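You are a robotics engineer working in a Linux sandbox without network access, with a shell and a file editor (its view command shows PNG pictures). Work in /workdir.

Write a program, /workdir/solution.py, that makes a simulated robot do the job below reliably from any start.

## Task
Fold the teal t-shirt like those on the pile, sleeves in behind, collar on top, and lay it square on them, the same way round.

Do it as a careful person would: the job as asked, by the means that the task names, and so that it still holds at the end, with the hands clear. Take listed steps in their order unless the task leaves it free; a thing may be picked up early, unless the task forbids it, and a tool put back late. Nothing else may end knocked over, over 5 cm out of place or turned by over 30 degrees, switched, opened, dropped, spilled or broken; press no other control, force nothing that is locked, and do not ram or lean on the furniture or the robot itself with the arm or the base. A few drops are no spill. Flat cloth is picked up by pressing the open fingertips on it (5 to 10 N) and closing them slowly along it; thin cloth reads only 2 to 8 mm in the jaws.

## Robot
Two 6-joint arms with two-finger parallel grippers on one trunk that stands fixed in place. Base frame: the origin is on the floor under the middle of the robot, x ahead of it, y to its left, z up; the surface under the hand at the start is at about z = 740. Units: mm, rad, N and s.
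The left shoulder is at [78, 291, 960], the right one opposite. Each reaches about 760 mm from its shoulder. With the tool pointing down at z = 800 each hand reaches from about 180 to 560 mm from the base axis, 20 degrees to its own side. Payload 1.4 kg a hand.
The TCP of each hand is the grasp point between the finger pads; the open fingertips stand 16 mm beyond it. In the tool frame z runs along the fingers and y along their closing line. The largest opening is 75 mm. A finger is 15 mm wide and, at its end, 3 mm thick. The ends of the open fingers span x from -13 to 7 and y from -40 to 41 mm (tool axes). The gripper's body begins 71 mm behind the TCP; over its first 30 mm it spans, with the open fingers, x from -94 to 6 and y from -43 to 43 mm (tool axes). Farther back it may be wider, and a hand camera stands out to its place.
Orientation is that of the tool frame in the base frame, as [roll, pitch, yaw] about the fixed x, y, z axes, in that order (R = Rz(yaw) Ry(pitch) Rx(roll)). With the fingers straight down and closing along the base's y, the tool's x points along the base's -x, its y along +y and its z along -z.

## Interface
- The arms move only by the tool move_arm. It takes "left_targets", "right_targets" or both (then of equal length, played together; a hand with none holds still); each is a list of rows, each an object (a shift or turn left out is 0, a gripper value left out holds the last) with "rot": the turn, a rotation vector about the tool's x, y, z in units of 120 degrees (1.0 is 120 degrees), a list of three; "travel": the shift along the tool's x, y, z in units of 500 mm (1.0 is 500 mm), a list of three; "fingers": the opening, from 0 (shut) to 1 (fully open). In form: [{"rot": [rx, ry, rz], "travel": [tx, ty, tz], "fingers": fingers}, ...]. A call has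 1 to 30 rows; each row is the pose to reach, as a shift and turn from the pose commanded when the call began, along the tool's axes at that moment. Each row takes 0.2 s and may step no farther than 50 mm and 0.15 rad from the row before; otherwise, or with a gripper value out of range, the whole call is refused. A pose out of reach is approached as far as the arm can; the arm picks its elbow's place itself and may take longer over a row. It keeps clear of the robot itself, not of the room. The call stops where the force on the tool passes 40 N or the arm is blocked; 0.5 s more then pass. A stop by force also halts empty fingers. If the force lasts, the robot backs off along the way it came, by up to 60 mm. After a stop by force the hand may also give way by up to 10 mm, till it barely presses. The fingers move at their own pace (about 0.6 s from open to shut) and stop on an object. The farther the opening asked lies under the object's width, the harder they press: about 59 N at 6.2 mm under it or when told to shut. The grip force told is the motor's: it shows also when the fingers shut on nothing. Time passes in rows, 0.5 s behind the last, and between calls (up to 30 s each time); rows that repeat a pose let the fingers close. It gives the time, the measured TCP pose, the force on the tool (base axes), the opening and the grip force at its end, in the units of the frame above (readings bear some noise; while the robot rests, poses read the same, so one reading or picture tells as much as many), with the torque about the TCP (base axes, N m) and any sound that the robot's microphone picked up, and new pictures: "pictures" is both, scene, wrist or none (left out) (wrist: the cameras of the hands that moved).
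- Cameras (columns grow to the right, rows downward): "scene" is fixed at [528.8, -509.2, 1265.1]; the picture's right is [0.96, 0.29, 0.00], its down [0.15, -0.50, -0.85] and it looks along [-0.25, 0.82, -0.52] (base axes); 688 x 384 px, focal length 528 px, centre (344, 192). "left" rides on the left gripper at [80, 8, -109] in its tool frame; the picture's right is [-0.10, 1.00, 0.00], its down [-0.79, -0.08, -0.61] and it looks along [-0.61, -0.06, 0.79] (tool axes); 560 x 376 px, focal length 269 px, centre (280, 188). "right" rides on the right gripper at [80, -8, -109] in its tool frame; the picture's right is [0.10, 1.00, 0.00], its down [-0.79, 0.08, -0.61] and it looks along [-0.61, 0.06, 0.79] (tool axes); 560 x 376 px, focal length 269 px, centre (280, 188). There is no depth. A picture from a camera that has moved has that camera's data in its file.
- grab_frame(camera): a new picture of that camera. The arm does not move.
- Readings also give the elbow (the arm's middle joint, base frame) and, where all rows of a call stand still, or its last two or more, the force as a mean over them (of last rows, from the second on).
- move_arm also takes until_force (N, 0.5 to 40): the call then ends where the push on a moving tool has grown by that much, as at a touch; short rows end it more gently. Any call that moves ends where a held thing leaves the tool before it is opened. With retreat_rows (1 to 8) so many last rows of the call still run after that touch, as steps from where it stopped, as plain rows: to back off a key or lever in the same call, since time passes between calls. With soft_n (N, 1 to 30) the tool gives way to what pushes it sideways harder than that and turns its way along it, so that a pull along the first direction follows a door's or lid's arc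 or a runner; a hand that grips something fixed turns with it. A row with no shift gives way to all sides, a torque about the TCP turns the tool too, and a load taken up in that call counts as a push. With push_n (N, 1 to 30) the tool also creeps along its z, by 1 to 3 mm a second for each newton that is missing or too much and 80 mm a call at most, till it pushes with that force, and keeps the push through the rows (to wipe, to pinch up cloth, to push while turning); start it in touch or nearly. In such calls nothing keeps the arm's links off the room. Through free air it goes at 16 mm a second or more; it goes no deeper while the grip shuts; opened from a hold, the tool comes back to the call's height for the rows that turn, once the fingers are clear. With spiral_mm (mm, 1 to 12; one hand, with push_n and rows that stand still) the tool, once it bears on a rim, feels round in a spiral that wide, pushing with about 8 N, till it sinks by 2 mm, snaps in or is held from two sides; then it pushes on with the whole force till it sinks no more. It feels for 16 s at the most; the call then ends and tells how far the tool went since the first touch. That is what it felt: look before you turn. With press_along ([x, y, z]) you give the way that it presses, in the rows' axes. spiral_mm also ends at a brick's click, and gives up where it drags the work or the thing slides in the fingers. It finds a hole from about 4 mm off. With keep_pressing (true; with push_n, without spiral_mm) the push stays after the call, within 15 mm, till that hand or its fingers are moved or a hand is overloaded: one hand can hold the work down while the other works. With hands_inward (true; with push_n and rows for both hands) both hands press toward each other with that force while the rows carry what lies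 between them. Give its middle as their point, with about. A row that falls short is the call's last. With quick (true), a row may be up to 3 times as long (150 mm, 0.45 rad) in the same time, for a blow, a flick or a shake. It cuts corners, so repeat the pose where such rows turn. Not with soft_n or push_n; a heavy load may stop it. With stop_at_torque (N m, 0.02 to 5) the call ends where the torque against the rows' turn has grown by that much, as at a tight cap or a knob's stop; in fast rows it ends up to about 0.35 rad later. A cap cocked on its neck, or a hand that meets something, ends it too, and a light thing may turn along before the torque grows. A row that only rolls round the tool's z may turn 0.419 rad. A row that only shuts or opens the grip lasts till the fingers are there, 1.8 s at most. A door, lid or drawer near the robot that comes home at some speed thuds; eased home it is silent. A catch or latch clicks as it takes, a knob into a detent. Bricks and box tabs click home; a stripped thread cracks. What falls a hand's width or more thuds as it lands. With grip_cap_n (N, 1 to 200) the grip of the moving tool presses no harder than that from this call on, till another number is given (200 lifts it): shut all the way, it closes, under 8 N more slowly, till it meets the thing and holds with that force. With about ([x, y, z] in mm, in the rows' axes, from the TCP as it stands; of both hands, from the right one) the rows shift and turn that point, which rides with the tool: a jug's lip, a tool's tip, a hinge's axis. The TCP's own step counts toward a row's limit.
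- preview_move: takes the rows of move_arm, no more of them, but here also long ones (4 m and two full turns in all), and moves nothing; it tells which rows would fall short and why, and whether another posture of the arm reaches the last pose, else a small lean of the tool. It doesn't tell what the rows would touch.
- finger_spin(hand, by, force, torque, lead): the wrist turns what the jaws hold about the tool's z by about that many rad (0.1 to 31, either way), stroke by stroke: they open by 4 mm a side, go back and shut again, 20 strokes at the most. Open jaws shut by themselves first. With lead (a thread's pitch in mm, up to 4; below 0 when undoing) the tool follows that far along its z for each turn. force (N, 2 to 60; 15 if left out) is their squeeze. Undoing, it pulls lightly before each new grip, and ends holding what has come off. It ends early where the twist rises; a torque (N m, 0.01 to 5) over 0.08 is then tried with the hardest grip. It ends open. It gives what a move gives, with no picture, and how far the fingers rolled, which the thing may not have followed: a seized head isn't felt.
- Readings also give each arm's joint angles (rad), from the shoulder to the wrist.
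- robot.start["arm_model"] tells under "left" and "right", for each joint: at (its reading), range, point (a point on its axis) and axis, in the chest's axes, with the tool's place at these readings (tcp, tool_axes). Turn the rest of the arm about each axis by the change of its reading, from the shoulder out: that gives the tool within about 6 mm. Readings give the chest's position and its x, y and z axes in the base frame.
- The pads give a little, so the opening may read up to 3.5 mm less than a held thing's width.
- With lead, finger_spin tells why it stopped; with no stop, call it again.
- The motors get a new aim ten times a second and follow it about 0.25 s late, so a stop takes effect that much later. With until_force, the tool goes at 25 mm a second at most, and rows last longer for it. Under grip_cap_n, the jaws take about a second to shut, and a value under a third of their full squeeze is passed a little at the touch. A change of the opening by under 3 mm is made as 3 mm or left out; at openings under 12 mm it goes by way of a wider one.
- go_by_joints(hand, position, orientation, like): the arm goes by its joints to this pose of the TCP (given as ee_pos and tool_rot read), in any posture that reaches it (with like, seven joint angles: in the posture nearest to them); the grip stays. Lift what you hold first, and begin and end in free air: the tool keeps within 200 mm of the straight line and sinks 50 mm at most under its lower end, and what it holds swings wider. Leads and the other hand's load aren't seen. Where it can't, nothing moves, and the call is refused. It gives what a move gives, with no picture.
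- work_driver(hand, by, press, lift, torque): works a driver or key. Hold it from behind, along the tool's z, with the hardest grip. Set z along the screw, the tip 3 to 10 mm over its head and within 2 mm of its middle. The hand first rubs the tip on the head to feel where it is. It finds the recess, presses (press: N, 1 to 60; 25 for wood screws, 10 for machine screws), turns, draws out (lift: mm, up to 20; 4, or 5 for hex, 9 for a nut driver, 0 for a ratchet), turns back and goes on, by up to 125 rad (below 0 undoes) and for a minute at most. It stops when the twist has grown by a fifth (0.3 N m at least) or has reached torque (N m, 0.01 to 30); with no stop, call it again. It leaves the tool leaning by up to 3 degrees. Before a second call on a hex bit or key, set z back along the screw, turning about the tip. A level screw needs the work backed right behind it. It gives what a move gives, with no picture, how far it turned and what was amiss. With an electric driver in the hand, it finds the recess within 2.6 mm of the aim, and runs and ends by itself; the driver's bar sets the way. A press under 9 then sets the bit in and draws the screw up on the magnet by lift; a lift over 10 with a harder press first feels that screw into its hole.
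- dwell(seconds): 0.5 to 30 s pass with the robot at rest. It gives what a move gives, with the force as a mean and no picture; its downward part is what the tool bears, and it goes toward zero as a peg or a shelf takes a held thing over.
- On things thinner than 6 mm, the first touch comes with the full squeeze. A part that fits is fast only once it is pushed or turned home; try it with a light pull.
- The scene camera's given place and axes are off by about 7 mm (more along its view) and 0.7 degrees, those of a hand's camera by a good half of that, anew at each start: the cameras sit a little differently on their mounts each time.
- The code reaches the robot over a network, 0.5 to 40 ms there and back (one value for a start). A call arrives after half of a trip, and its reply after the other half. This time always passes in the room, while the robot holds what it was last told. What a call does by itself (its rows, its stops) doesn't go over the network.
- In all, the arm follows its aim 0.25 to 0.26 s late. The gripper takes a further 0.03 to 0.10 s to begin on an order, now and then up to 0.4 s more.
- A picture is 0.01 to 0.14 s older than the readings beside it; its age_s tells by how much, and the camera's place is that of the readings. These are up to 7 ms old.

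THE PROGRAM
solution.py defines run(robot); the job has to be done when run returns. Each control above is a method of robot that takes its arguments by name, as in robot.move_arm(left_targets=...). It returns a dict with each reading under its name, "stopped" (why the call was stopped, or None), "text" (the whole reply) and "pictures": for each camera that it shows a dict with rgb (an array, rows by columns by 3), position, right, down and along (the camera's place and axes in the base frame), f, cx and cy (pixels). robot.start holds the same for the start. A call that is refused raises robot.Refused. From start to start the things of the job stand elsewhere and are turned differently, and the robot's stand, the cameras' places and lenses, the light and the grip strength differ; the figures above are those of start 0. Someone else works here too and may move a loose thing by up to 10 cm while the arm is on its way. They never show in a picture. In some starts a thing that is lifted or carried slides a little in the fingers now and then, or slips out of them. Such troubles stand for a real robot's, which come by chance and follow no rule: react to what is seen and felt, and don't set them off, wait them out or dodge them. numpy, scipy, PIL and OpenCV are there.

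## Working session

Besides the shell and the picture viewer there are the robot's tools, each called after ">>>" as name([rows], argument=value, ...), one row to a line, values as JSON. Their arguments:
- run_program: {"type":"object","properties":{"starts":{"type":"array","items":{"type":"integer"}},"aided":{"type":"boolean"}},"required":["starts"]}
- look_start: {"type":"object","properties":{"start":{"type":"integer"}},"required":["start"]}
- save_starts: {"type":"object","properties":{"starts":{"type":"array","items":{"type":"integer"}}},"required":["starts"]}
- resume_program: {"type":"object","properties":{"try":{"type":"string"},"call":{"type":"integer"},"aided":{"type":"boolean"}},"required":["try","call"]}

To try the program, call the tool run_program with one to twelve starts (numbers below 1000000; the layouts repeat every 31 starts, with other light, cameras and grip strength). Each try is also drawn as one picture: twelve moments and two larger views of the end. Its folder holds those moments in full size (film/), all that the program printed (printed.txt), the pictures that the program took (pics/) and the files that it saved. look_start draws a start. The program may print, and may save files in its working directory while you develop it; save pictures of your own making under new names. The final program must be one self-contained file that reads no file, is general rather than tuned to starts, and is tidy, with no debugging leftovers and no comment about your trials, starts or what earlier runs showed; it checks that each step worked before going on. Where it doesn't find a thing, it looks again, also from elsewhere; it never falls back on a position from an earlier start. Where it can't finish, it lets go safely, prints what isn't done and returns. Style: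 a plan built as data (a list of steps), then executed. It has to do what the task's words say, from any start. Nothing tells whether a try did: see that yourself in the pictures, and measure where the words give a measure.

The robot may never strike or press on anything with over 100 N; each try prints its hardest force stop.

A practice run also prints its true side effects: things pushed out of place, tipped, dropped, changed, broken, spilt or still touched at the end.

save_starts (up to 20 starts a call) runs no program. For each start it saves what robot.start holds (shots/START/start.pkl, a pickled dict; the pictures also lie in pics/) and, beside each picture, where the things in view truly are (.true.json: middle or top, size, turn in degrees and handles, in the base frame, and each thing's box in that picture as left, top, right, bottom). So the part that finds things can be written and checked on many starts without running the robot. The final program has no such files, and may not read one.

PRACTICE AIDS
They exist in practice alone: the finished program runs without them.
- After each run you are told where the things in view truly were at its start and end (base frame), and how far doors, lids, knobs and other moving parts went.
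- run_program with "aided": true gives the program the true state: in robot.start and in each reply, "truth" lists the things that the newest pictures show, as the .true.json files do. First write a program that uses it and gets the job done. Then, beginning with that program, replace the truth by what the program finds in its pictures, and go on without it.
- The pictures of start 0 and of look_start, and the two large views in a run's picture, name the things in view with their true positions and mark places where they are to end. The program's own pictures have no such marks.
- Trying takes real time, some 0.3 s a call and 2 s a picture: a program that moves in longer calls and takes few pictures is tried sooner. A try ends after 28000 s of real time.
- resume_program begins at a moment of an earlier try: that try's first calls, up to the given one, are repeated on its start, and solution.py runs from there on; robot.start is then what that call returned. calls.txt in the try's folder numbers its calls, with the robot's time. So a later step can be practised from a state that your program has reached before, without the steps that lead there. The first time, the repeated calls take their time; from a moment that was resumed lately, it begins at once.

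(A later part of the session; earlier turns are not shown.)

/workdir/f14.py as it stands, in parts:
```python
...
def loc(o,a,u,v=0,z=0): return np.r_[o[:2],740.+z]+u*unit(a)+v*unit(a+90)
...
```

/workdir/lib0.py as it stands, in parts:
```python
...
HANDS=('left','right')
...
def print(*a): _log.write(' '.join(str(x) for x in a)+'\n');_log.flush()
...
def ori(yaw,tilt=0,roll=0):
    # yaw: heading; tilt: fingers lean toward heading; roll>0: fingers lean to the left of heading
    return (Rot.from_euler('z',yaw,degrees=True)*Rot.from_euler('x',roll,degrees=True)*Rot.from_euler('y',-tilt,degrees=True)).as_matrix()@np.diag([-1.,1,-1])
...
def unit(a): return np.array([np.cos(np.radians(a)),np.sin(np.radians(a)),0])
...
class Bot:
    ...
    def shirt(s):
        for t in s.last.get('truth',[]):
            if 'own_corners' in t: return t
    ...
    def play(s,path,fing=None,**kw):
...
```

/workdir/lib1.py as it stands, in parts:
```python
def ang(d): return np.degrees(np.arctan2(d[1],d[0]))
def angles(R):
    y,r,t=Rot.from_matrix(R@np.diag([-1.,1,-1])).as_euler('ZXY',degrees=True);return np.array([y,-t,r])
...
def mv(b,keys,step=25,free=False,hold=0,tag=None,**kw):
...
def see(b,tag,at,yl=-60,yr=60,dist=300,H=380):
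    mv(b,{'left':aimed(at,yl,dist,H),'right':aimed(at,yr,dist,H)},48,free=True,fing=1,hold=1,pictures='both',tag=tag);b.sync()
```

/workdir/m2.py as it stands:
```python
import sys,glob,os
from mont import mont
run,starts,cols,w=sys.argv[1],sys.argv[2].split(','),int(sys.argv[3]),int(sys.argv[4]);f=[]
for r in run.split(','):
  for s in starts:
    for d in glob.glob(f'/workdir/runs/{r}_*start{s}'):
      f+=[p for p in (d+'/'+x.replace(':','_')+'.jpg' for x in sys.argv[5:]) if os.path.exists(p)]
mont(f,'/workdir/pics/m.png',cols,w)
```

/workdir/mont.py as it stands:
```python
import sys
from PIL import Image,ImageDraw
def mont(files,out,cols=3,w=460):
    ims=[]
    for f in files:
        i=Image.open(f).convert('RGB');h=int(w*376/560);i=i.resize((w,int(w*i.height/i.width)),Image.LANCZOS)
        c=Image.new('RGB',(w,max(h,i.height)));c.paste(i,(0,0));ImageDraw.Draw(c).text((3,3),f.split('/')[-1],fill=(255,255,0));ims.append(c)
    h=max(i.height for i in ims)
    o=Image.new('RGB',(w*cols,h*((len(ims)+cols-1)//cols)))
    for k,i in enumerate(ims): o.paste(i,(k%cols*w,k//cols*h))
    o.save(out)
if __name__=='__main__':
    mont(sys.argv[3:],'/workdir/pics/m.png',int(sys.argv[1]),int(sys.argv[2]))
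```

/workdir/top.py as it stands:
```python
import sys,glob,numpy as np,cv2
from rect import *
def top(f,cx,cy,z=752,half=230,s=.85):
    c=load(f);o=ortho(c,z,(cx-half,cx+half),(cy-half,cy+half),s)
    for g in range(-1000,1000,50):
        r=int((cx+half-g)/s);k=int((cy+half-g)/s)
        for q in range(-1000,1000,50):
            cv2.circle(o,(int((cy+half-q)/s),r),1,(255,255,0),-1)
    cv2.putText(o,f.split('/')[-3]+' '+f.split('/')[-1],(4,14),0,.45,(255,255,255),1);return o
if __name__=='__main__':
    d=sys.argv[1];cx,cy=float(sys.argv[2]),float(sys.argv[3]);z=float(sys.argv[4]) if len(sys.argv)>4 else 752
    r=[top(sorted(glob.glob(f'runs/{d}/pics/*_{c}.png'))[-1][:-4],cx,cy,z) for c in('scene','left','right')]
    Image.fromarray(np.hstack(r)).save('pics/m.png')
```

View /workdir/pics/m.png

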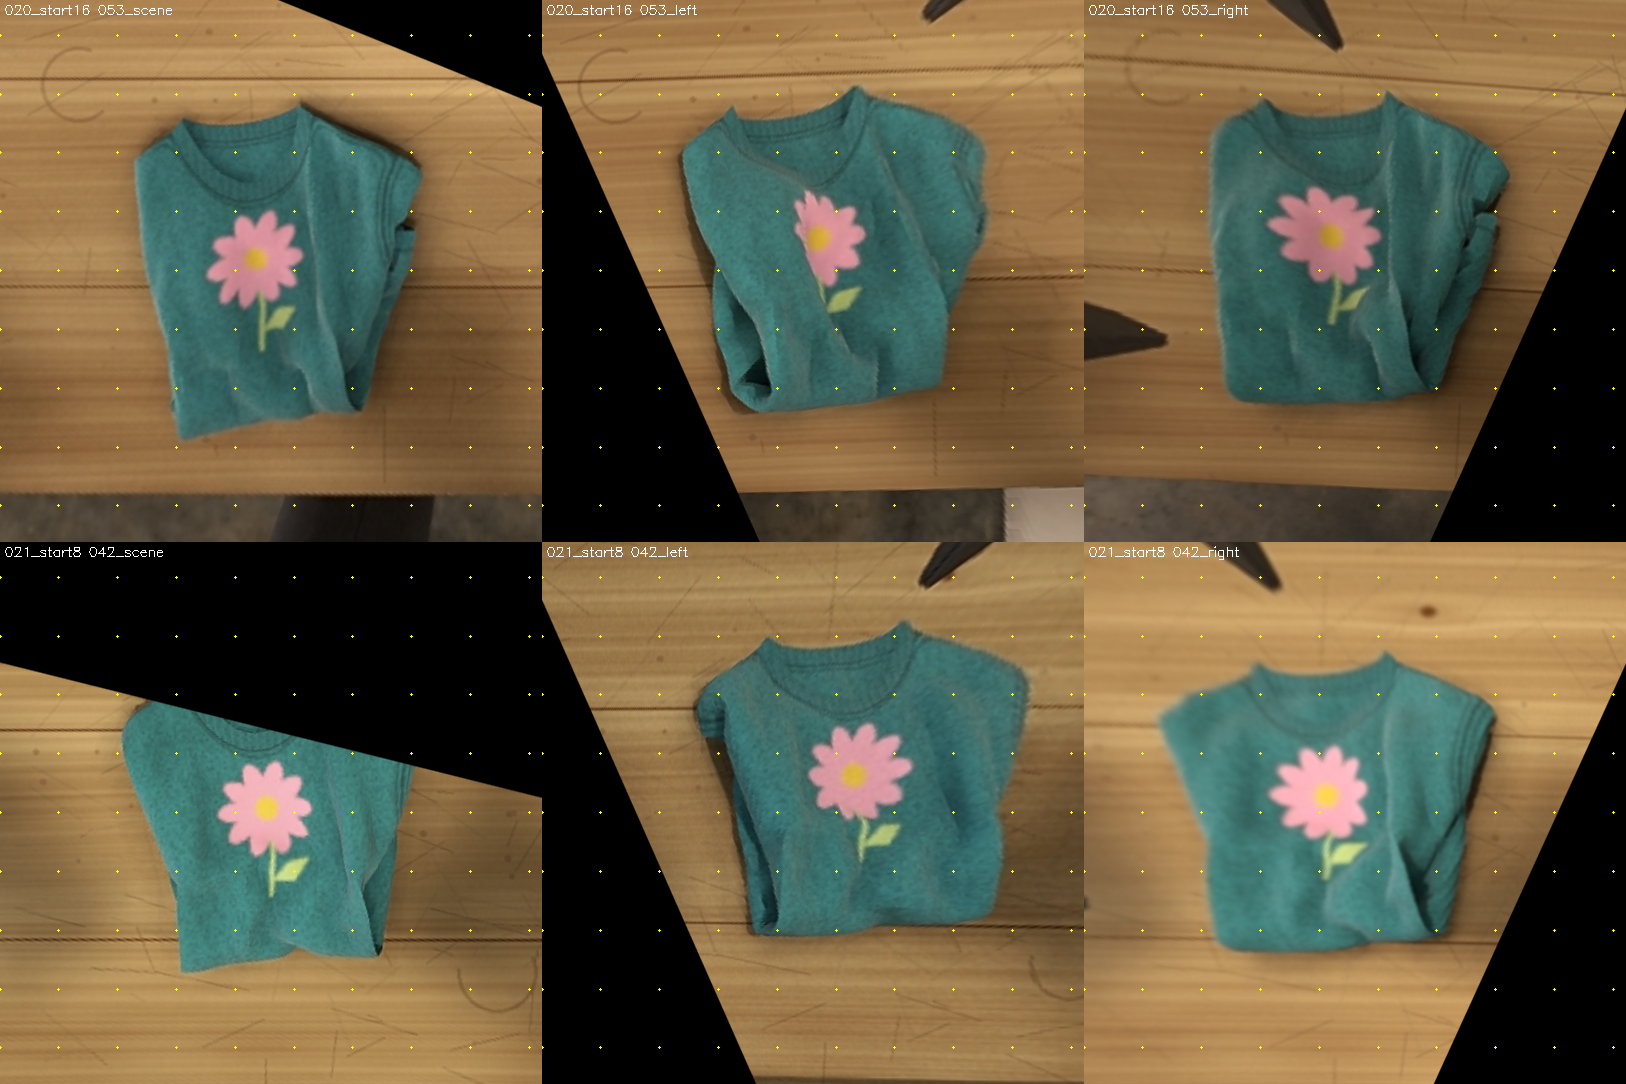

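View /workdir/start0/pics/000_scene.png

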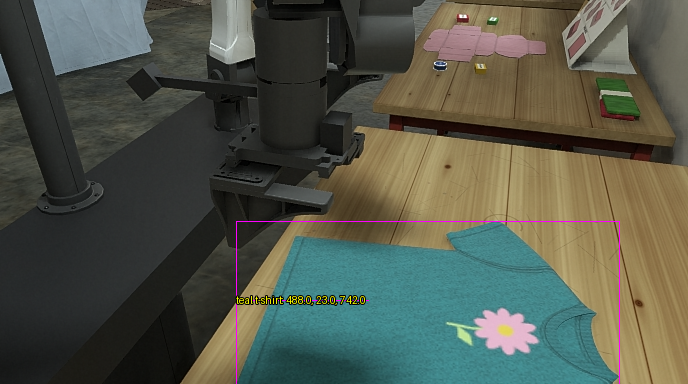

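```bash
cd /workdir
cat > f16.py <<'E'
def stripframe(b):
    t=b.shirt();n=np.array(t['neck']);c=np.array(t['own_corners']);a=ang(n-(c[0]+c[1])/2);return n-434*unit(a),a
def pair(o,a,u,v,z,roll=45,pitch=0,tilt=0):
    out={}
    for h,s in (('left',1),('right',-1)):
        R=Rot.from_euler('ZYX',[a,-pitch,-s*roll],degrees=True).as_matrix()@ori(0,tilt)
        out[h]=(loc(o,a,u,s*v,z),*angles(R))
    return out
def clamp2(b,o,a,u,tag,E=94,ins=32,roll=45,op=.7,tilt=0,dp=8):
    dz,dv=37.5*op*np.sin(np.radians(roll)),37.5*op*np.cos(np.radians(roll))
    k=lambda v,z:pair(o,a,u,v-dv,z+dz,roll,0,tilt)
    mv(b,k(E+40,100),45,free=True,fing=op)
    mv(b,[k(E+25,15),k(E+20,-dp)],20,fing=op,hold=1,tag=tag+'0')
    mv(b,k(E-ins,-dp),10,fing=op,hold=1,pictures='both',tag=tag+'1')
    mv(b,pair(o,a,u,E-ins,6,roll,0,tilt),8,fing=0,hold=3,pictures='both',tag=tag+'2')
    return E-ins
def unclamp(b,o,a,u,v,z,tilt=0,roll=45,op=.3):
    b.play({h:[b.cmd[h]] for h in HANDS},fing=op)
    mv(b,[pair(o,a,u,v+45,z+8,roll,0,tilt),pair(o,a,u,v+70,z+30,roll,0,tilt)],15)
    mv(b,pair(o,a,u,v+80,z+120,roll-15,0,tilt),45,free=True)
def tuck(b,o,a,U=125):
    v=clamp2(b,o,a,U,'T')+6
    P=lambda x,z,r=55:pair(o,a,U+x,v,z,r)
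    mv(b,[P(5,50,50),P(45,110),P(100,U+20)],25,fing=0,hold=1,pictures='both',tag='Tup')
    mv(b,[P(100,U-5),P(55,80),P(5,35,50),P(-12,22,45)],20,fing=0,hold=1,pictures='both',tag='Tdown')
    unclamp(b,o,a,U-12,v,22);see(b,'T',loc(o,a,250))
def roll(b,o,a,U=125,S=402,F=215):
    v=clamp2(b,o,a,S,'R',tilt=20)+8
    def arc(c,L,ths): return [pair(o,a,c+L*np.cos(np.radians(t)),v,max(30,10+L*np.sin(np.radians(t))),55,min(t*.6,40),20*(1-t/90)) for t in ths]
    c=U-12;L=S-U;d=F-U
    mv(b,arc(c,L*.95,(10,30,50,70,90)),30,fing=0,hold=1,pictures='both',tag='Rup')
    mv(b,arc(c-d-10,(L-d)*.95,(90,)),25,fing=0,hold=1,pictures='both',tag='Rnear')
    mv(b,arc(c-d,(L-d)*.97,(70,50,30,15)),25,fing=0,hold=1,pictures='both',tag='Rfar')
    e=c-d+(L-d)*.97
    mv(b,pair(o,a,e,v,25,45,0,10),15,fing=0,hold=1,pictures='both',tag='Rdown')
    unclamp(b,o,a,e,v,25,10);see(b,'R',loc(o,a,c-d+110))
E
cat > e16.py <<'E'
def run(robot):
    b=Bot(robot);o,a=stripframe(b);print(o,a);tuck(b,o,a)
    n=np.array(b.shirt()['neck']);o=n-434*unit(a);roll(b,o,a)
E
cat lib0.py col.py lib1.py f14.py f16.py e16.py > solution.py; tail -12 runs/019_start16/log.txt; tail -4 runs/019_start16/calls.txt
```

```text
    own [[215, 36, 742], [220, -4, 742], [576, 57, 745], [560, -44, 741]] neck [640.0, 13.0, 742.0] top 763.0 0.51 
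     {'left': [542.0, 67.0, 980.0, -0.0, 0.0, -80.0], 'right': [542.0, -39.0, 980.0, -0.0, -0.0, 80.0]}
Hdown call 35 t=81.0 real 238 
    l tip [315.  71. 763.] err [ 3.  3. -2.] [-0.  0. -0.] F [ 1.  1. -1.] gap 0.0 43.1
    r tip [310. -39. 764.] err [-2. -2. -1.] [-0.  1.  0.] F [ 2. -0. -3.] gap 0.0 41.2
    own [[215, 36, 742], [220, -4, 742], [576, 57, 745], [560, -44, 741]] neck [640.0, 13.0, 742.0] top 763.0 0.51 
     {'left': [312.0, 68.0, 765.0, -0.0, 0.0, -58.0], 'right': [312.0, -38.0, 765.0, -0.0, -0.0, 58.0]}
H call 39 t=87.6 real 246 
    l tip [ 331.  172. 1026.] err [-1.  1. -3.] [-0.  0.  0.] F [2. 1. 1.] gap 74.9 0.0
    r tip [ 331. -141. 1028.] err [-0.  1. -2.] [-0.  1.  0.] F [3. 1. 2.] gap 74.9 0.1
    own [[215, 36, 742], [220, -4, 742], [576, 57, 745], [560, -44, 741]] neck [640.0, 13.0, 742.0] top 763.0 0.51 
     {'left': [332.0, 171.0, 1029.0, -60.0, 19.0, 0.0], 'right': [332.0, -142.0, 1029.0, 60.0, 19.0, -0.0]}
36 82.0 s move_arm
37 83.3 s move_arm
38 84.5 s move_arm
39 87.6 s move_arm
```

>>> resume_program(try="019_start16", call=29, aided=true)

```text
start 16: the program ran to its end; ended at 112 s after 22 calls; force stops 2, the hardest at 40 N; side effects: none; picture: runs/022_start16/film.png
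truly, at the start (base frame, mm): teal t-shirt middle [559.0, -33.0, 742.0], its own corners (two of the hem, then the upper outer ends) [[278.0, 16.0, 742.0], [423.0, -284.0, 742.0], [772.0, -211.0, 743.0], [552.0, 244.0, 743.0]], the middle of its top edge [741.0, 55.0, 742.0], 100% lying open; folded teal t-shirt middle [392.0, -545.0, 771.0], turned -96.0 degrees; folded teal t-shirt middle [402.0, -548.0, 750.0], turned -98.0 degrees
truly, at the end (base frame, mm): teal t-shirt middle [303.0, 17.0, 762.0], its own corners (two of the hem, then the upper outer ends) [[359.0, 13.0, 745.0], [220.0, 71.0, 741.0], [316.0, -6.0, 767.0], [278.0, 37.0, 782.0]], the middle of its top edge [423.0, 17.0, 742.0], 27% lying open
```

```bash
cd /workdir && cut -c1-200 runs/022_start16/log.txt; python3 m2.py 022 16 4 480 T1:scene T2:scene Tup:scene Tdown:scene T:scene T:left R1:scene R2:scene Rup:scene Rnear:scene Rfar:scene Rdown:scene R:scene R:left R:right T2:right
```

```text
[206.01094038  16.08157912 742.        ] -0.4068271002720625
NOTE ['stopped in row 8 (right hand): the force on the tool passed its limit at 40 N (the readings are from after the stop); the commanded pose is now the measured one']
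T0 call 2 t=69.1 real 3 stopped in row 8 (right hand): the force on the tool passed its limit at 40 N (the readings are from after the stop); the commanded pose is now the measured one
    l tip [334. 112. 763.] err [0. 0. 0.] [0. 0. 0.] F [ 4.  0. -1.] gap 52.4 0.0
    r tip [334. -87. 765.] err [0. 0. 0.] [0. 0. 0.] F [ 1. -1.  0.] gap 52.4 0.1
     {'left': [334.0, 112.0, 763.0, -1.0, 0.0, -45.0], 'right': [334.0, -87.0, 765.0, 0.0, 1.0, 45.0]}
NOTE ['stopped in row 8 (right hand): the force on the tool passed its limit at 40 N (the readings are from after the stop); the commanded pose is now the measured one']
T1 call 3 t=71.1 real 5 stopped in row 8 (right hand): the force on the tool passed its limit at 40 N (the readings are from after the stop); the commanded pose is now the measured one
    l tip [340.  84. 762.] err [0. 0. 0.] [0. 0. 0.] F [ 0.  0. -1.] gap 52.4 0.0
    r tip [339. -64. 764.] err [0. 0. 0.] [0. 0. 0.] F [ 1. -3.  3.] gap 52.4 0.1
    own [[215, 36, 742], [220, -4, 742], [576, 57, 745], [560, -44, 741]] neck [640.0, 13.0, 742.0] top 763.0 0.51 
     {'left': [340.0, 84.0, 762.0, 3.0, -1.0, -44.0], 'right': [339.0, -64.0, 764.0, -6.0, -2.0, 43.0]}
T2 call 4 t=73.0 real 15 
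    l tip [336.  77. 750.] err [ 5. -0.  4.] [-0. -1.  0.] F [-0.  3.  2.] gap 1.5 60.3
    r tip [335. -44. 751.] err [4. 3. 5.] [ 1. -1. -0.] F [-2. -2.  4.] gap 0.0 41.1
    own [[216, 36, 742], [220, -5, 741], [574, 58, 745], [558, -44, 741]] neck [638.0, 13.0, 742.0] top 765.0 0.48 
     {'left': [331.0, 77.0, 746.0, -0.0, 0.0, -45.0], 'right': [331.0, -47.0, 746.0, -0.0, 0.0, 45.0]}
Tup call 5 t=75.4 real 26 
    l tip [428.  81. 883.] err [-3. -1. -2.] [ 1. -0. -0.] F [-4. -0. -1.] gap 1.5 60.0
    r tip [429. -52. 885.] err [-1.  1.  0.] [-0. -1. -0.] F [-4.  0.  0.] gap 0.0 41.4
    own [[407, 95, 760], [241, 37, 750], [573, 58, 745], [558, -44, 741]] neck [637.0, 13.0, 742.0] top 882.0 0.41 
     {'left': [431.0, 82.0, 885.0, -0.0, 0.0, -55.0], 'right': [431.0, -54.0, 885.0, -0.0, 0.0, 55.0]}
Tdown call 6 t=78.6 real 42 
    l tip [325.  80. 763.] err [ 6. -3.  1.] [-1. -1. -0.] F [ 3.  1. -1.] gap 1.5 60.1
    r tip [316. -51. 759.] err [-2.  2. -3.] [0. 0. 0.] F [ 2.  0. -2.] gap 0.0 41.2
    own [[404, 85, 741], [235, 35, 744], [563, 63, 745], [551, -39, 741]] neck [628.0, 20.0, 742.0] top 789.0 0.4 
     {'left': [319.0, 83.0, 762.0, -0.0, 0.0, -45.0], 'right': [319.0, -53.0, 762.0, -0.0, 0.0, 45.0]}
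T call 10 t=85.4 real 56 
    l tip [ 365.  170. 1024.] err [-1. -1. -6.] [0. 1. 0.] F [-3.  1. -2.] gap 74.9 0.0
    r tip [ 365. -140. 1023.] err [-1.  2. -6.] [ 0.  0. -0.] F [ 0.  0. -1.] gap 74.9 0.0
    own [[404, 85, 741], [234, 37, 744], [563, 63, 745], [551, -39, 741]] neck [628.0, 20.0, 742.0] top 792.0 0.41 
     {'left': [366.0, 171.0, 1029.0, -60.0, 19.0, 0.0], 'right': [366.0, -142.0, 1029.0, 60.0, 19.0, 0.0]}
R0 call 12 t=90.1 real 59 
    l tip [604. 113. 768.] err [ 7. -2. 17.] [-0. -2. -1.] F [0. 0. 2.] gap 52.8 0.1
    r tip [599. -75. 769.] err [ 3. -0. 18.] [ 0. -1.  1.] F [-1. -2.  2.] gap 52.8 0.1
     {'left': [597.0, 116.0, 751.0, -0.0, 20.0, -45.0], 'right': [595.0, -75.0, 751.0, -0.0, 20.0, 45.0]}
R1 call 13 t=92.0 real 66 
    l tip [600.  61. 767.] err [ 3. -3. 16.] [-0. -1. -1.] F [-6.  2.  2.] gap 52.8 0.0
    r tip [599. -23. 769.] err [ 3. -0. 19.] [ 0. -2.  0.] F [-4. -2.  2.] gap 52.8 0.0
    own [[404, 85, 741], [234, 37, 744], [562, 62, 745], [551, -39, 741]] neck [627.0, 20.0, 742.0] top 792.0 0.39 
     {'left': [596.0, 64.0, 751.0, -0.0, 20.0, -45.0], 'right': [596.0, -23.0, 751.0, -0.0, 20.0, 45.0]}
R2 call 14 t=93.8 real 77 
    l tip [604.  76. 763.] err [ 7. -6. 17.] [-0. -2. -1.] F [ 0. -0.  1.] gap 3.8 59.6
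    r tip [601. -37. 763.] err [ 5.  5. 16.] [ 0. -1.  0.] F [1. 1. 2.] gap 4.2 60.0
    own [[404, 85, 741], [234, 37, 744], [563, 62, 746], [551, -39, 741]] neck [626.0, 16.0, 747.0] top 792.0 0.38 
     {'left': [596.0, 82.0, 746.0, -0.0, 20.0, -45.0], 'right': [596.0, -42.0, 746.0, -0.0, 20.0, 45.0]}
Rup call 15 t=98.4 real 103 
    l tip [ 304.   82. 1023.] err [ -3. -10.  10.] [-2. -0. -2.] F [ 2. -4.  0.] gap 3.8 59.7
    r tip [ 304.  -38. 1028.] err [-2.  9. 14.] [ 3. -1.  2.] F [2. 5. 1.] gap 4.2 60.0
    own [[366, 21, 746], [218, 70, 742], [309, 14, 913], [306, 33, 890]] neck [324.0, 21.0, 1020.0] top 1054.0 0.13 
     {'left': [308.0, 92.0, 1013.0, -43.0, 56.0, -39.0], 'right': [307.0, -48.0, 1013.0, 42.0, 56.0, 39.0]}
Rnear call 16 t=100.4 real 114 
    l tip [206.  86. 944.] err [-1. -7. 16.] [-3. -1. -2.] F [ 3. -4.  1.] gap 3.8 59.9
    r tip [206. -36. 953.] err [-0. 10. 25.] [ 4. -2.  2.] F [2. 8. 0.] gap 4.2 59.8
    own [[359, 14, 747], [218, 70, 741], [220, 14, 837], [230, 50, 811]] neck [226.0, 25.0, 946.0] top 978.0 0.2 
     {'left': [208.0, 93.0, 928.0, -43.0, 55.0, -39.0], 'right': [207.0, -47.0, 928.0, 42.0, 56.0, 39.0]}
Rfar call 17 t=103.6 real 132 
    l tip [391.  83. 808.] err [-1. -8. 11.] [-1. -2. -3.] F [-2. -3.  2.] gap 3.8 59.7
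    r tip [391. -42. 810.] err [-1.  6. 13.] [ 1. -2.  2.] F [-1.  3.  2.] gap 4.2 59.9
    own [[359, 15, 746], [220, 71, 741], [311, -4, 770], [278, 37, 783]] neck [414.0, 20.0, 807.0] top 831.0 0.25 
     {'left': [393.0, 92.0, 797.0, -13.0, 32.0, -54.0], 'right': [392.0, -48.0, 797.0, 12.0, 32.0, 54.0]}
Rdown call 18 t=105.3 real 142 
    l tip [401.  81. 780.] err [  3. -10.  15.] [-2. -2. -2.] F [-1. -2.  2.] gap 3.8 60.3
    r tip [402. -39. 783.] err [ 4.  9. 17.] [ 2. -2.  2.] F [ 0.  3. -0.] gap 4.2 59.8
    own [[359, 15, 746], [220, 71, 741], [317, -6, 767], [279, 38, 783]] neck [422.0, 20.0, 767.0] top 802.0 0.26 
     {'left': [399.0, 92.0, 765.0, -0.0, 10.0, -45.0], 'right': [398.0, -48.0, 765.0, -0.0, 10.0, 45.0]}
R call 22 t=112.0 real 154 
    l tip [ 237.  178. 1028.] err [ 0. -0. -2.] [-0. -0. -0.] F [-0.  1. -2.] gap 74.9 0.1
    r tip [ 235. -135. 1029.] err [-1. -1. -0.] [-0.  0.  0.] F [-0.  0. -1.] gap 74.9 0.1
    own [[359, 13, 745], [220, 71, 741], [316, -6, 767], [278, 37, 782]] neck [423.0, 17.0, 742.0] top 795.0 0.27 
     {'left': [237.0, 178.0, 1029.0, -60.0, 19.0, 0.0], 'right': [237.0, -134.0, 1029.0, 60.0, 19.0, -0.0]}
```

View /workdir/pics/m.png

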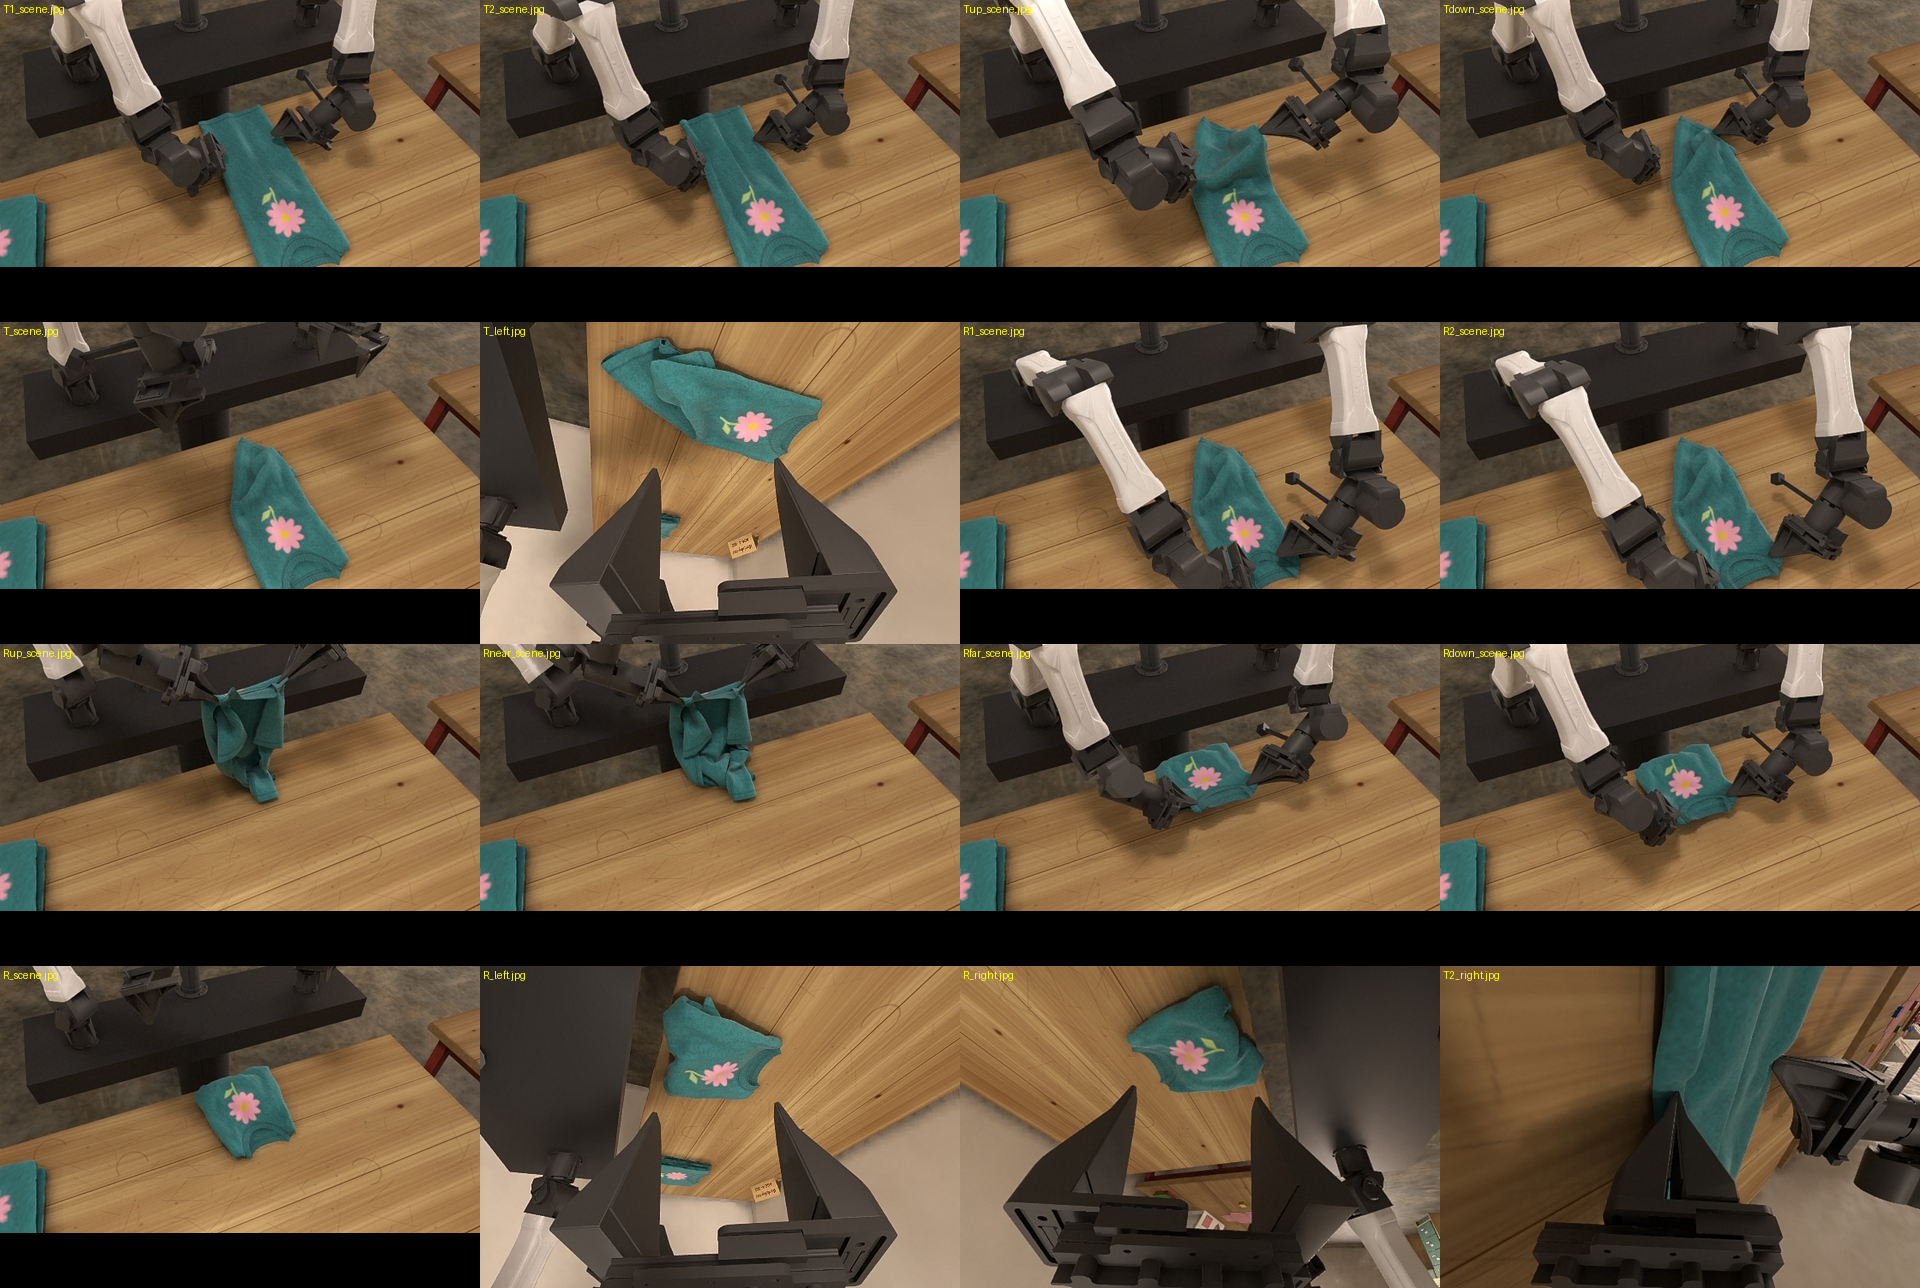

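```bash
cd /workdir && grep -h -A2 "^[ABP]pinch" runs/019_*/log.txt | grep tip | cut -c1-120 | head -50
cat > e17.py <<'E'
def clamp2(b,o,a,u,tag,E=94,ins=14,roll=18,op=.65,tilt=0,dp=12):
    dz=37.5*op*np.sin(np.radians(roll))
    k=lambda z:pair(o,a,u,E-ins,z,roll,0,tilt)
    mv(b,k(100),45,free=True,fing=op)
    mv(b,k(35),35,fing=op,hold=1,tag=tag+'0')
    mv(b,k(dz-dp),12,fing=op,hold=1,pictures='both',tag=tag+'1')
    mv(b,k(-dp),4,fing=0,hold=4,pictures='both',tag=tag+'2')
    return E-ins-16
def run(robot):
    b=Bot(robot);o,a=stripframe(b);print(o,a);tuck(b,o,a)
    n=np.array(b.shirt()['neck']);o=n-434*unit(a);roll(b,o,a)
E
cat lib0.py col.py lib1.py f14.py f16.py e17.py > solution.py
```

```text
    l tip [272.  99. 741.] err [ 1. -4. 19.] [-1.  0.  0.] F [-0.  2. 15.] gap 2.7 59.5
    r tip [ 303. -108.  741.] err [ 1.  6. 18.] [ 2. -0. -0.] F [ 2.  1. 12.] gap 3.0 59.6
    l tip [ 263. -102.  745.] err [-1.  1. 23.] [-1.  0.  0.] F [-1.  3.  5.] gap 0.0 36.2
    r tip [635. -46. 754.] err [12.  6. 32.] [ 1. -3.  0.] F [-2. -1.  4.] gap 2.1 10.7
    l tip [625.  65. 749.] err [10. -4. 27.] [-1. -2.  0.] F [-5.  3.  4.] gap 3.3 16.5
    r tip [250.  41. 743.] err [-3.  2. 21.] [1. 1. 0.] F [2. 0. 8.] gap 3.9 12.8
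    l tip [263. -37. 742.] err [-0. -0. 20.] [-1.  0.  0.] F [-2.  4. 10.] gap 0.0 32.7
    r tip [636.  -1. 747.] err [12.  4. 25.] [ 1. -3.  0.] F [-6. -3.  4.] gap 3.1 16.6
    l tip [654.  65. 744.] err [ 7. -4. 22.] [-1. -2. -0.] F [-6.  2.  3.] gap 2.0 20.6
    r tip [285.  97. 748.] err [-1. -4. 26.] [0. 0. 0.] F [-2. -6. 10.] gap 2.7 58.2
    l tip [243. -77. 749.] err [ 2. -1. 27.] [-1.  0.  0.] F [-2.  5. 10.] gap 4.1 14.3
    r tip [616. -53. 751.] err [13.  3. 29.] [ 1. -3. -0.] F [-3. -2.  6.] gap 3.4 14.8
    l tip [599.  77. 746.] err [ 5. -4. 23.] [-1. -2. -0.] F [-3.  1.  3.] gap 3.4 14.5
    r tip [229.  68. 744.] err [-2.  3. 22.] [1. 1. 0.] F [-0. -2.  8.] gap 3.5 16.1
    l tip [282. 231. 740.] err [ 2. -2. 18.] [-0.  0. -0.] F [-0.  1. 20.] gap 2.8 55.6
    r tip [287.  20. 743.] err [ 2.  7. 21.] [ 2. -0.  0.] F [ 0. -1. 10.] gap 3.2 55.6
    l tip [253.  32. 742.] err [ 1. -4. 20.] [-1. -0.  0.] F [-1.  2.  8.] gap 3.6 12.5
    r tip [624.  49. 753.] err [10.  5. 30.] [ 1. -3. -0.] F [-6. -3.  3.] gap 1.6 54.1
    l tip [612.  80. 752.] err [ 6. -4. 29.] [-1. -2. -0.] F [-1.  1.  4.] gap 3.2 16.3
    r tip [249.  61. 744.] err [ 4.  3. 22.] [ 1. -1. -0.] F [ 0. -2.  8.] gap 3.6 12.3
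    l tip [ 280. -135.  744.] err [ 3. -5. 22.] [-2.  0. -0.] F [-0.  3.  7.] gap 0.0 29.1
    r tip [629. -20. 739.] err [ 6.  1. 17.] [ 1. -2. -0.] F [-5. -2.  3.] gap 1.6 48.6
    l tip [624.  39. 752.] err [11. -5. 29.] [-2. -3.  0.] F [ 0. -0.  3.] gap 3.8 9.4
    r tip [251.   9. 746.] err [-2.  2. 24.] [0. 1. 0.] F [ 0. -2. 13.] gap 3.2 51.4
    l tip [335. -35. 744.] err [  7. -12.  22.] [-3. -1. -0.] F [-1.  1.  8.] gap 2.7 59.8
    r tip [ 425. -217.  740.] err [ 1.  4. 18.] [ 1. -1. -0.] F [-1.  1.  9.] gap 1.9 60.3
    l tip [568.  73. 747.] err [ 8. -5. 25.] [-1. -2. -1.] F [-4.  2.  4.] gap 4.2 17.3
    r tip [232. -73. 742.] err [ 1. -0. 20.] [-0.  0. -0.] F [ 1.  0. 11.] gap 4.2 8.7
    l tip [251. -49. 744.] err [ 1.  1. 22.] [-0.  0. -0.] F [-0.  4.  8.] gap 3.8 12.3
    r tip [620. -53. 749.] err [ 8.  7. 27.] [ 2. -2.  0.] F [-6. -4.  5.] gap 3.8 9.6
    l tip [632.  95. 754.] err [14. -8. 31.] [-1. -3. -0.] F [-8.  2.  7.] gap 3.7 9.5
    r tip [262.  51. 745.] err [ 2.  5. 23.] [ 1. -0. -0.] F [-1. -3.  9.] gap 4.1 14.7
    l tip [266. -51. 747.] err [ 2. -9. 25.] [-2. -0. -0.] F [ 1.  2. 10.] gap 2.4 12.6
    r tip [634. -53. 749.] err [ 8.  5. 27.] [ 1. -2.  0.] F [-6. -3.  3.] gap 3.7 17.7
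    l tip [247. -35. 745.] err [ 1. -4. 23.] [-1.  1.  0.] F [-0.  3. 10.] gap 4.1 10.3
    r tip [617.  31. 754.] err [12.  6. 31.] [ 1. -3. -0.] F [-2. -1.  6.] gap 3.2 12.7
    l tip [603.  78. 752.] err [10. -5. 30.] [-1. -2. -0.] F [-0. -0.  6.] gap 4.1 17.5
    r tip [228.  63. 744.] err [-3. -3. 22.] [-0.  1. -0.] F [-0. -3.  9.] gap 2.9 18.6
```

>>> resume_program(try="019_start16", call=29, aided=true)

```text
start 16: the program ran to its end; ended at 110 s after 22 calls; force stops 0; side effects: none; picture: runs/023_start16/film.png
truly, at the start (base frame, mm): teal t-shirt middle [559.0, -33.0, 742.0], its own corners (two of the hem, then the upper outer ends) [[278.0, 16.0, 742.0], [423.0, -284.0, 742.0], [772.0, -211.0, 743.0], [552.0, 244.0, 743.0]], the middle of its top edge [741.0, 55.0, 742.0], 100% lying open; folded teal t-shirt middle [392.0, -545.0, 771.0], turned -96.0 degrees; folded teal t-shirt middle [402.0, -548.0, 750.0], turned -98.0 degrees
truly, at the end (base frame, mm): teal t-shirt middle [306.0, 20.0, 757.0], its own corners (two of the hem, then the upper outer ends) [[217.0, 34.0, 742.0], [222.0, -6.0, 742.0], [301.0, -69.0, 759.0], [283.0, 74.0, 768.0]], the middle of its top edge [441.0, 20.0, 742.0], 28% lying open
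```

```bash
cd /workdir && grep -v "{'left" runs/023_start16/log.txt | cut -c1-150 | head -42; python3 m2.py 023 16 4 480 T1:scene T1:left T1:right T2:right Tup:scene R1:right R2:right R2:scene Rup:scene Rnear:scene Rfar:scene Rdown:scene R:scene R:left R:right 
```

```text
[206.01094038  16.08157912 742.        ] -0.4068271002720625
T0 call 2 t=67.7 real 2 
    l tip [336.  93. 783.] err [ 4. -2.  8.] [-0. -1. -0.] F [1. 0. 3.] gap 48.6 0.0
    r tip [335. -68. 779.] err [ 4. -3.  4.] [-0. -1.  0.] F [0. 0. 2.] gap 48.6 0.1
T1 call 3 t=69.2 real 5 
    l tip [335.  93. 749.] err [ 3. -2. 14.] [-0. -1. -0.] F [-2.  2.  7.] gap 48.3 0.0
    r tip [334. -68. 750.] err [ 3. -3. 14.] [-0. -1.  0.] F [-1. -1.  8.] gap 48.6 0.1
    own [[215, 36, 742], [220, -4, 742], [576, 57, 745], [560, -44, 741]] neck [640.0, 13.0, 742.0] top 763.0 0.51 
T2 call 4 t=71.0 real 13 
    l tip [336.  94. 742.] err [ 4. -1. 14.] [-1. -1. -0.] F [-0.  4.  7.] gap 0.0 42.3
    r tip [335. -75. 742.] err [  4. -10.  14.] [-1. -1. -0.] F [ 0. -3. 10.] gap 0.0 45.7
    own [[215, 36, 742], [220, -4, 742], [576, 58, 745], [560, -44, 741]] neck [640.0, 13.0, 742.0] top 764.0 0.51 
Tup call 5 t=74.0 real 22 
    l tip [429.  82. 888.] err [-3. -2.  4.] [ 1. -1. -0.] F [-4. -0. -1.] gap 0.0 42.0
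    r tip [429. -59. 887.] err [-2. -4.  2.] [-1. -1. -0.] F [-4.  0. -0.] gap 0.0 46.0
    own [[215, 36, 742], [220, -4, 742], [576, 58, 745], [560, -44, 741]] neck [640.0, 13.0, 742.0] top 764.0 0.51 
Tdown call 6 t=77.2 real 26 
    l tip [320.  84. 762.] err [ 1. -1.  0.] [-1. -0. -0.] F [ 2.  1. -2.] gap 0.0 42.1
    r tip [317. -60. 761.] err [-1. -5. -1.] [-0.  0.  0.] F [ 3.  0. -3.] gap 0.0 45.8
    own [[215, 36, 742], [220, -4, 742], [576, 58, 745], [560, -44, 741]] neck [640.0, 13.0, 742.0] top 764.0 0.51 
T call 10 t=84.4 real 37 
    l tip [ 365.  170. 1027.] err [-1. -0. -2.] [-0.  1. -0.] F [-1.  1. -4.] gap 74.9 0.0
    r tip [ 365. -144. 1026.] err [-1. -2. -3.] [-1.  0. -0.] F [ 2.  1. -1.] gap 74.9 0.1
    own [[215, 35, 742], [220, -4, 742], [576, 58, 745], [560, -44, 741]] neck [640.0, 13.0, 742.0] top 763.0 0.51 
R0 call 12 t=88.2 real 39 
    l tip [614.  89. 789.] err [ 5. -4. 14.] [-1. -1. -0.] F [-1.  0.  1.] gap 49.0 0.1
    r tip [608. -65. 786.] err [ 0.  2. 11.] [ 0. -1.  1.] F [-1. -0.  1.] gap 49.0 0.1
R1 call 13 t=89.7 real 44 
    l tip [616.  89. 754.] err [ 7. -4. 18.] [-0. -1. -0.] F [ 1. -0.  3.] gap 49.0 0.1
    r tip [609. -65. 755.] err [ 1.  2. 19.] [ 0. -1.  0.] F [-8. -3.  2.] gap 49.0 0.1
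    own [[215, 35, 742], [220, -4, 742], [576, 58, 745], [560, -44, 741]] neck [640.0, 13.0, 742.0] top 764.0 0.51 
R2 call 14 t=91.5 real 53 
    l tip [617.  87. 752.] err [ 8. -6. 23.] [-1. -2. -1.] F [-6.  2.  3.] gap 3.4 60.5
    r tip [614. -60. 753.] err [ 6.  6. 24.] [ 1. -2.  1.] F [-5. -2.  2.] gap 2.3 59.7
    own [[216, 34, 742], [221, -5, 742], [578, 59, 745], [560, -44, 741]] neck [642.0, 19.0, 742.0] top 764.0 0.5 
Rup call 15 t=96.7 real 85 
    l tip [ 321.   87. 1015.] err [ 1. -1.  2.] [-0.  0. -0.] F [ 1. -0. -0.] gap 3.4 59.4
    r tip [ 319.  -57. 1018.] err [ 0. -0.  4.] [ 0. -0.  0.] F [2. 0. 0.] gap 2.3 59.5
    own [[217, 34, 742], [222, -5, 742], [376, -61, 862], [342, 64, 861]] neck [356.0, 19.0, 991.0] top 1025.0 0.18 
Rnear call 16 t=98.7 real 97 
    l tip [221.  89. 931.] err [1. 1. 4.] [ 0. -0. -0.] F [2. 0. 1.] gap 3.4 59.8
    r tip [219. -58. 931.] err [ 0. -2.  4.] [-0. -0.  0.] F [3. 0. 1.] gap 2.3 60.0
```

View /workdir/pics/m.png

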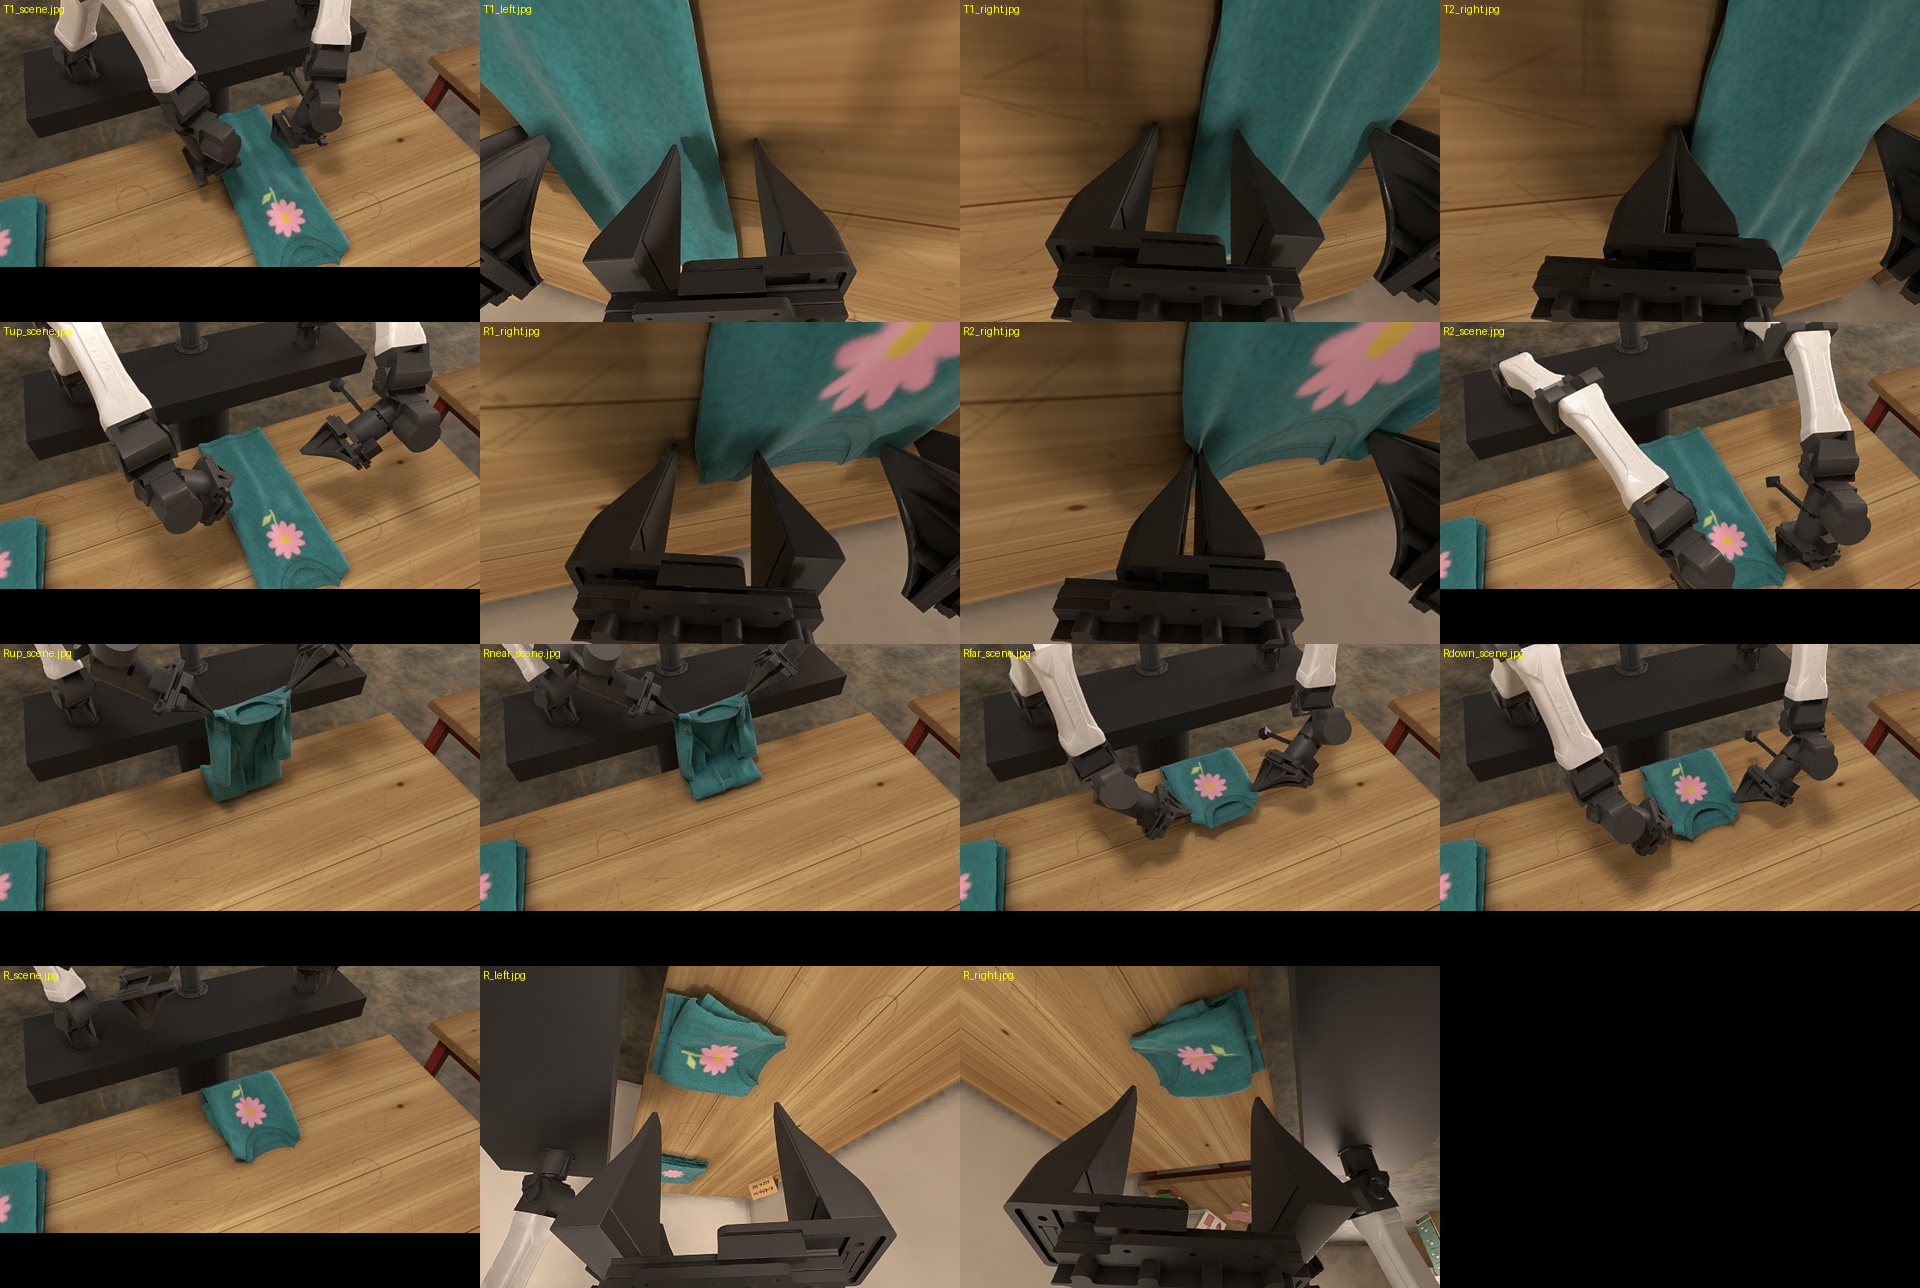

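```bash
cd /workdir && python3 top.py 023_start16 330 20 760; python3 - <<'E'
from PIL import Image
import numpy as np
a=np.array(Image.open('/workdir/pics/m.png'))
ims=[np.array(Image.open('/workdir/runs/023_start16/%s.jpg'%n).crop(b).resize((541,406),Image.LANCZOS)) for n,b in (('Rup_scene',(240,40,480,220)),('Rnear_scene',(240,40,480,220)),('R_right',(170,0,410,180)))]
Image.fromarray(np.vstack([a,np.hstack(ims)[:,:a.shape[1]]])).save('/workdir/pics/m.png')
E
```

```text
Traceback (most recent call last):
  File "<stdin>", line 5, in <module>
ValueError: all the input array dimensions except for the concatenation axis must match exactly, but along dimension 1, the array at index 0 has size 1626 and the array at index 1 has size 1623
```

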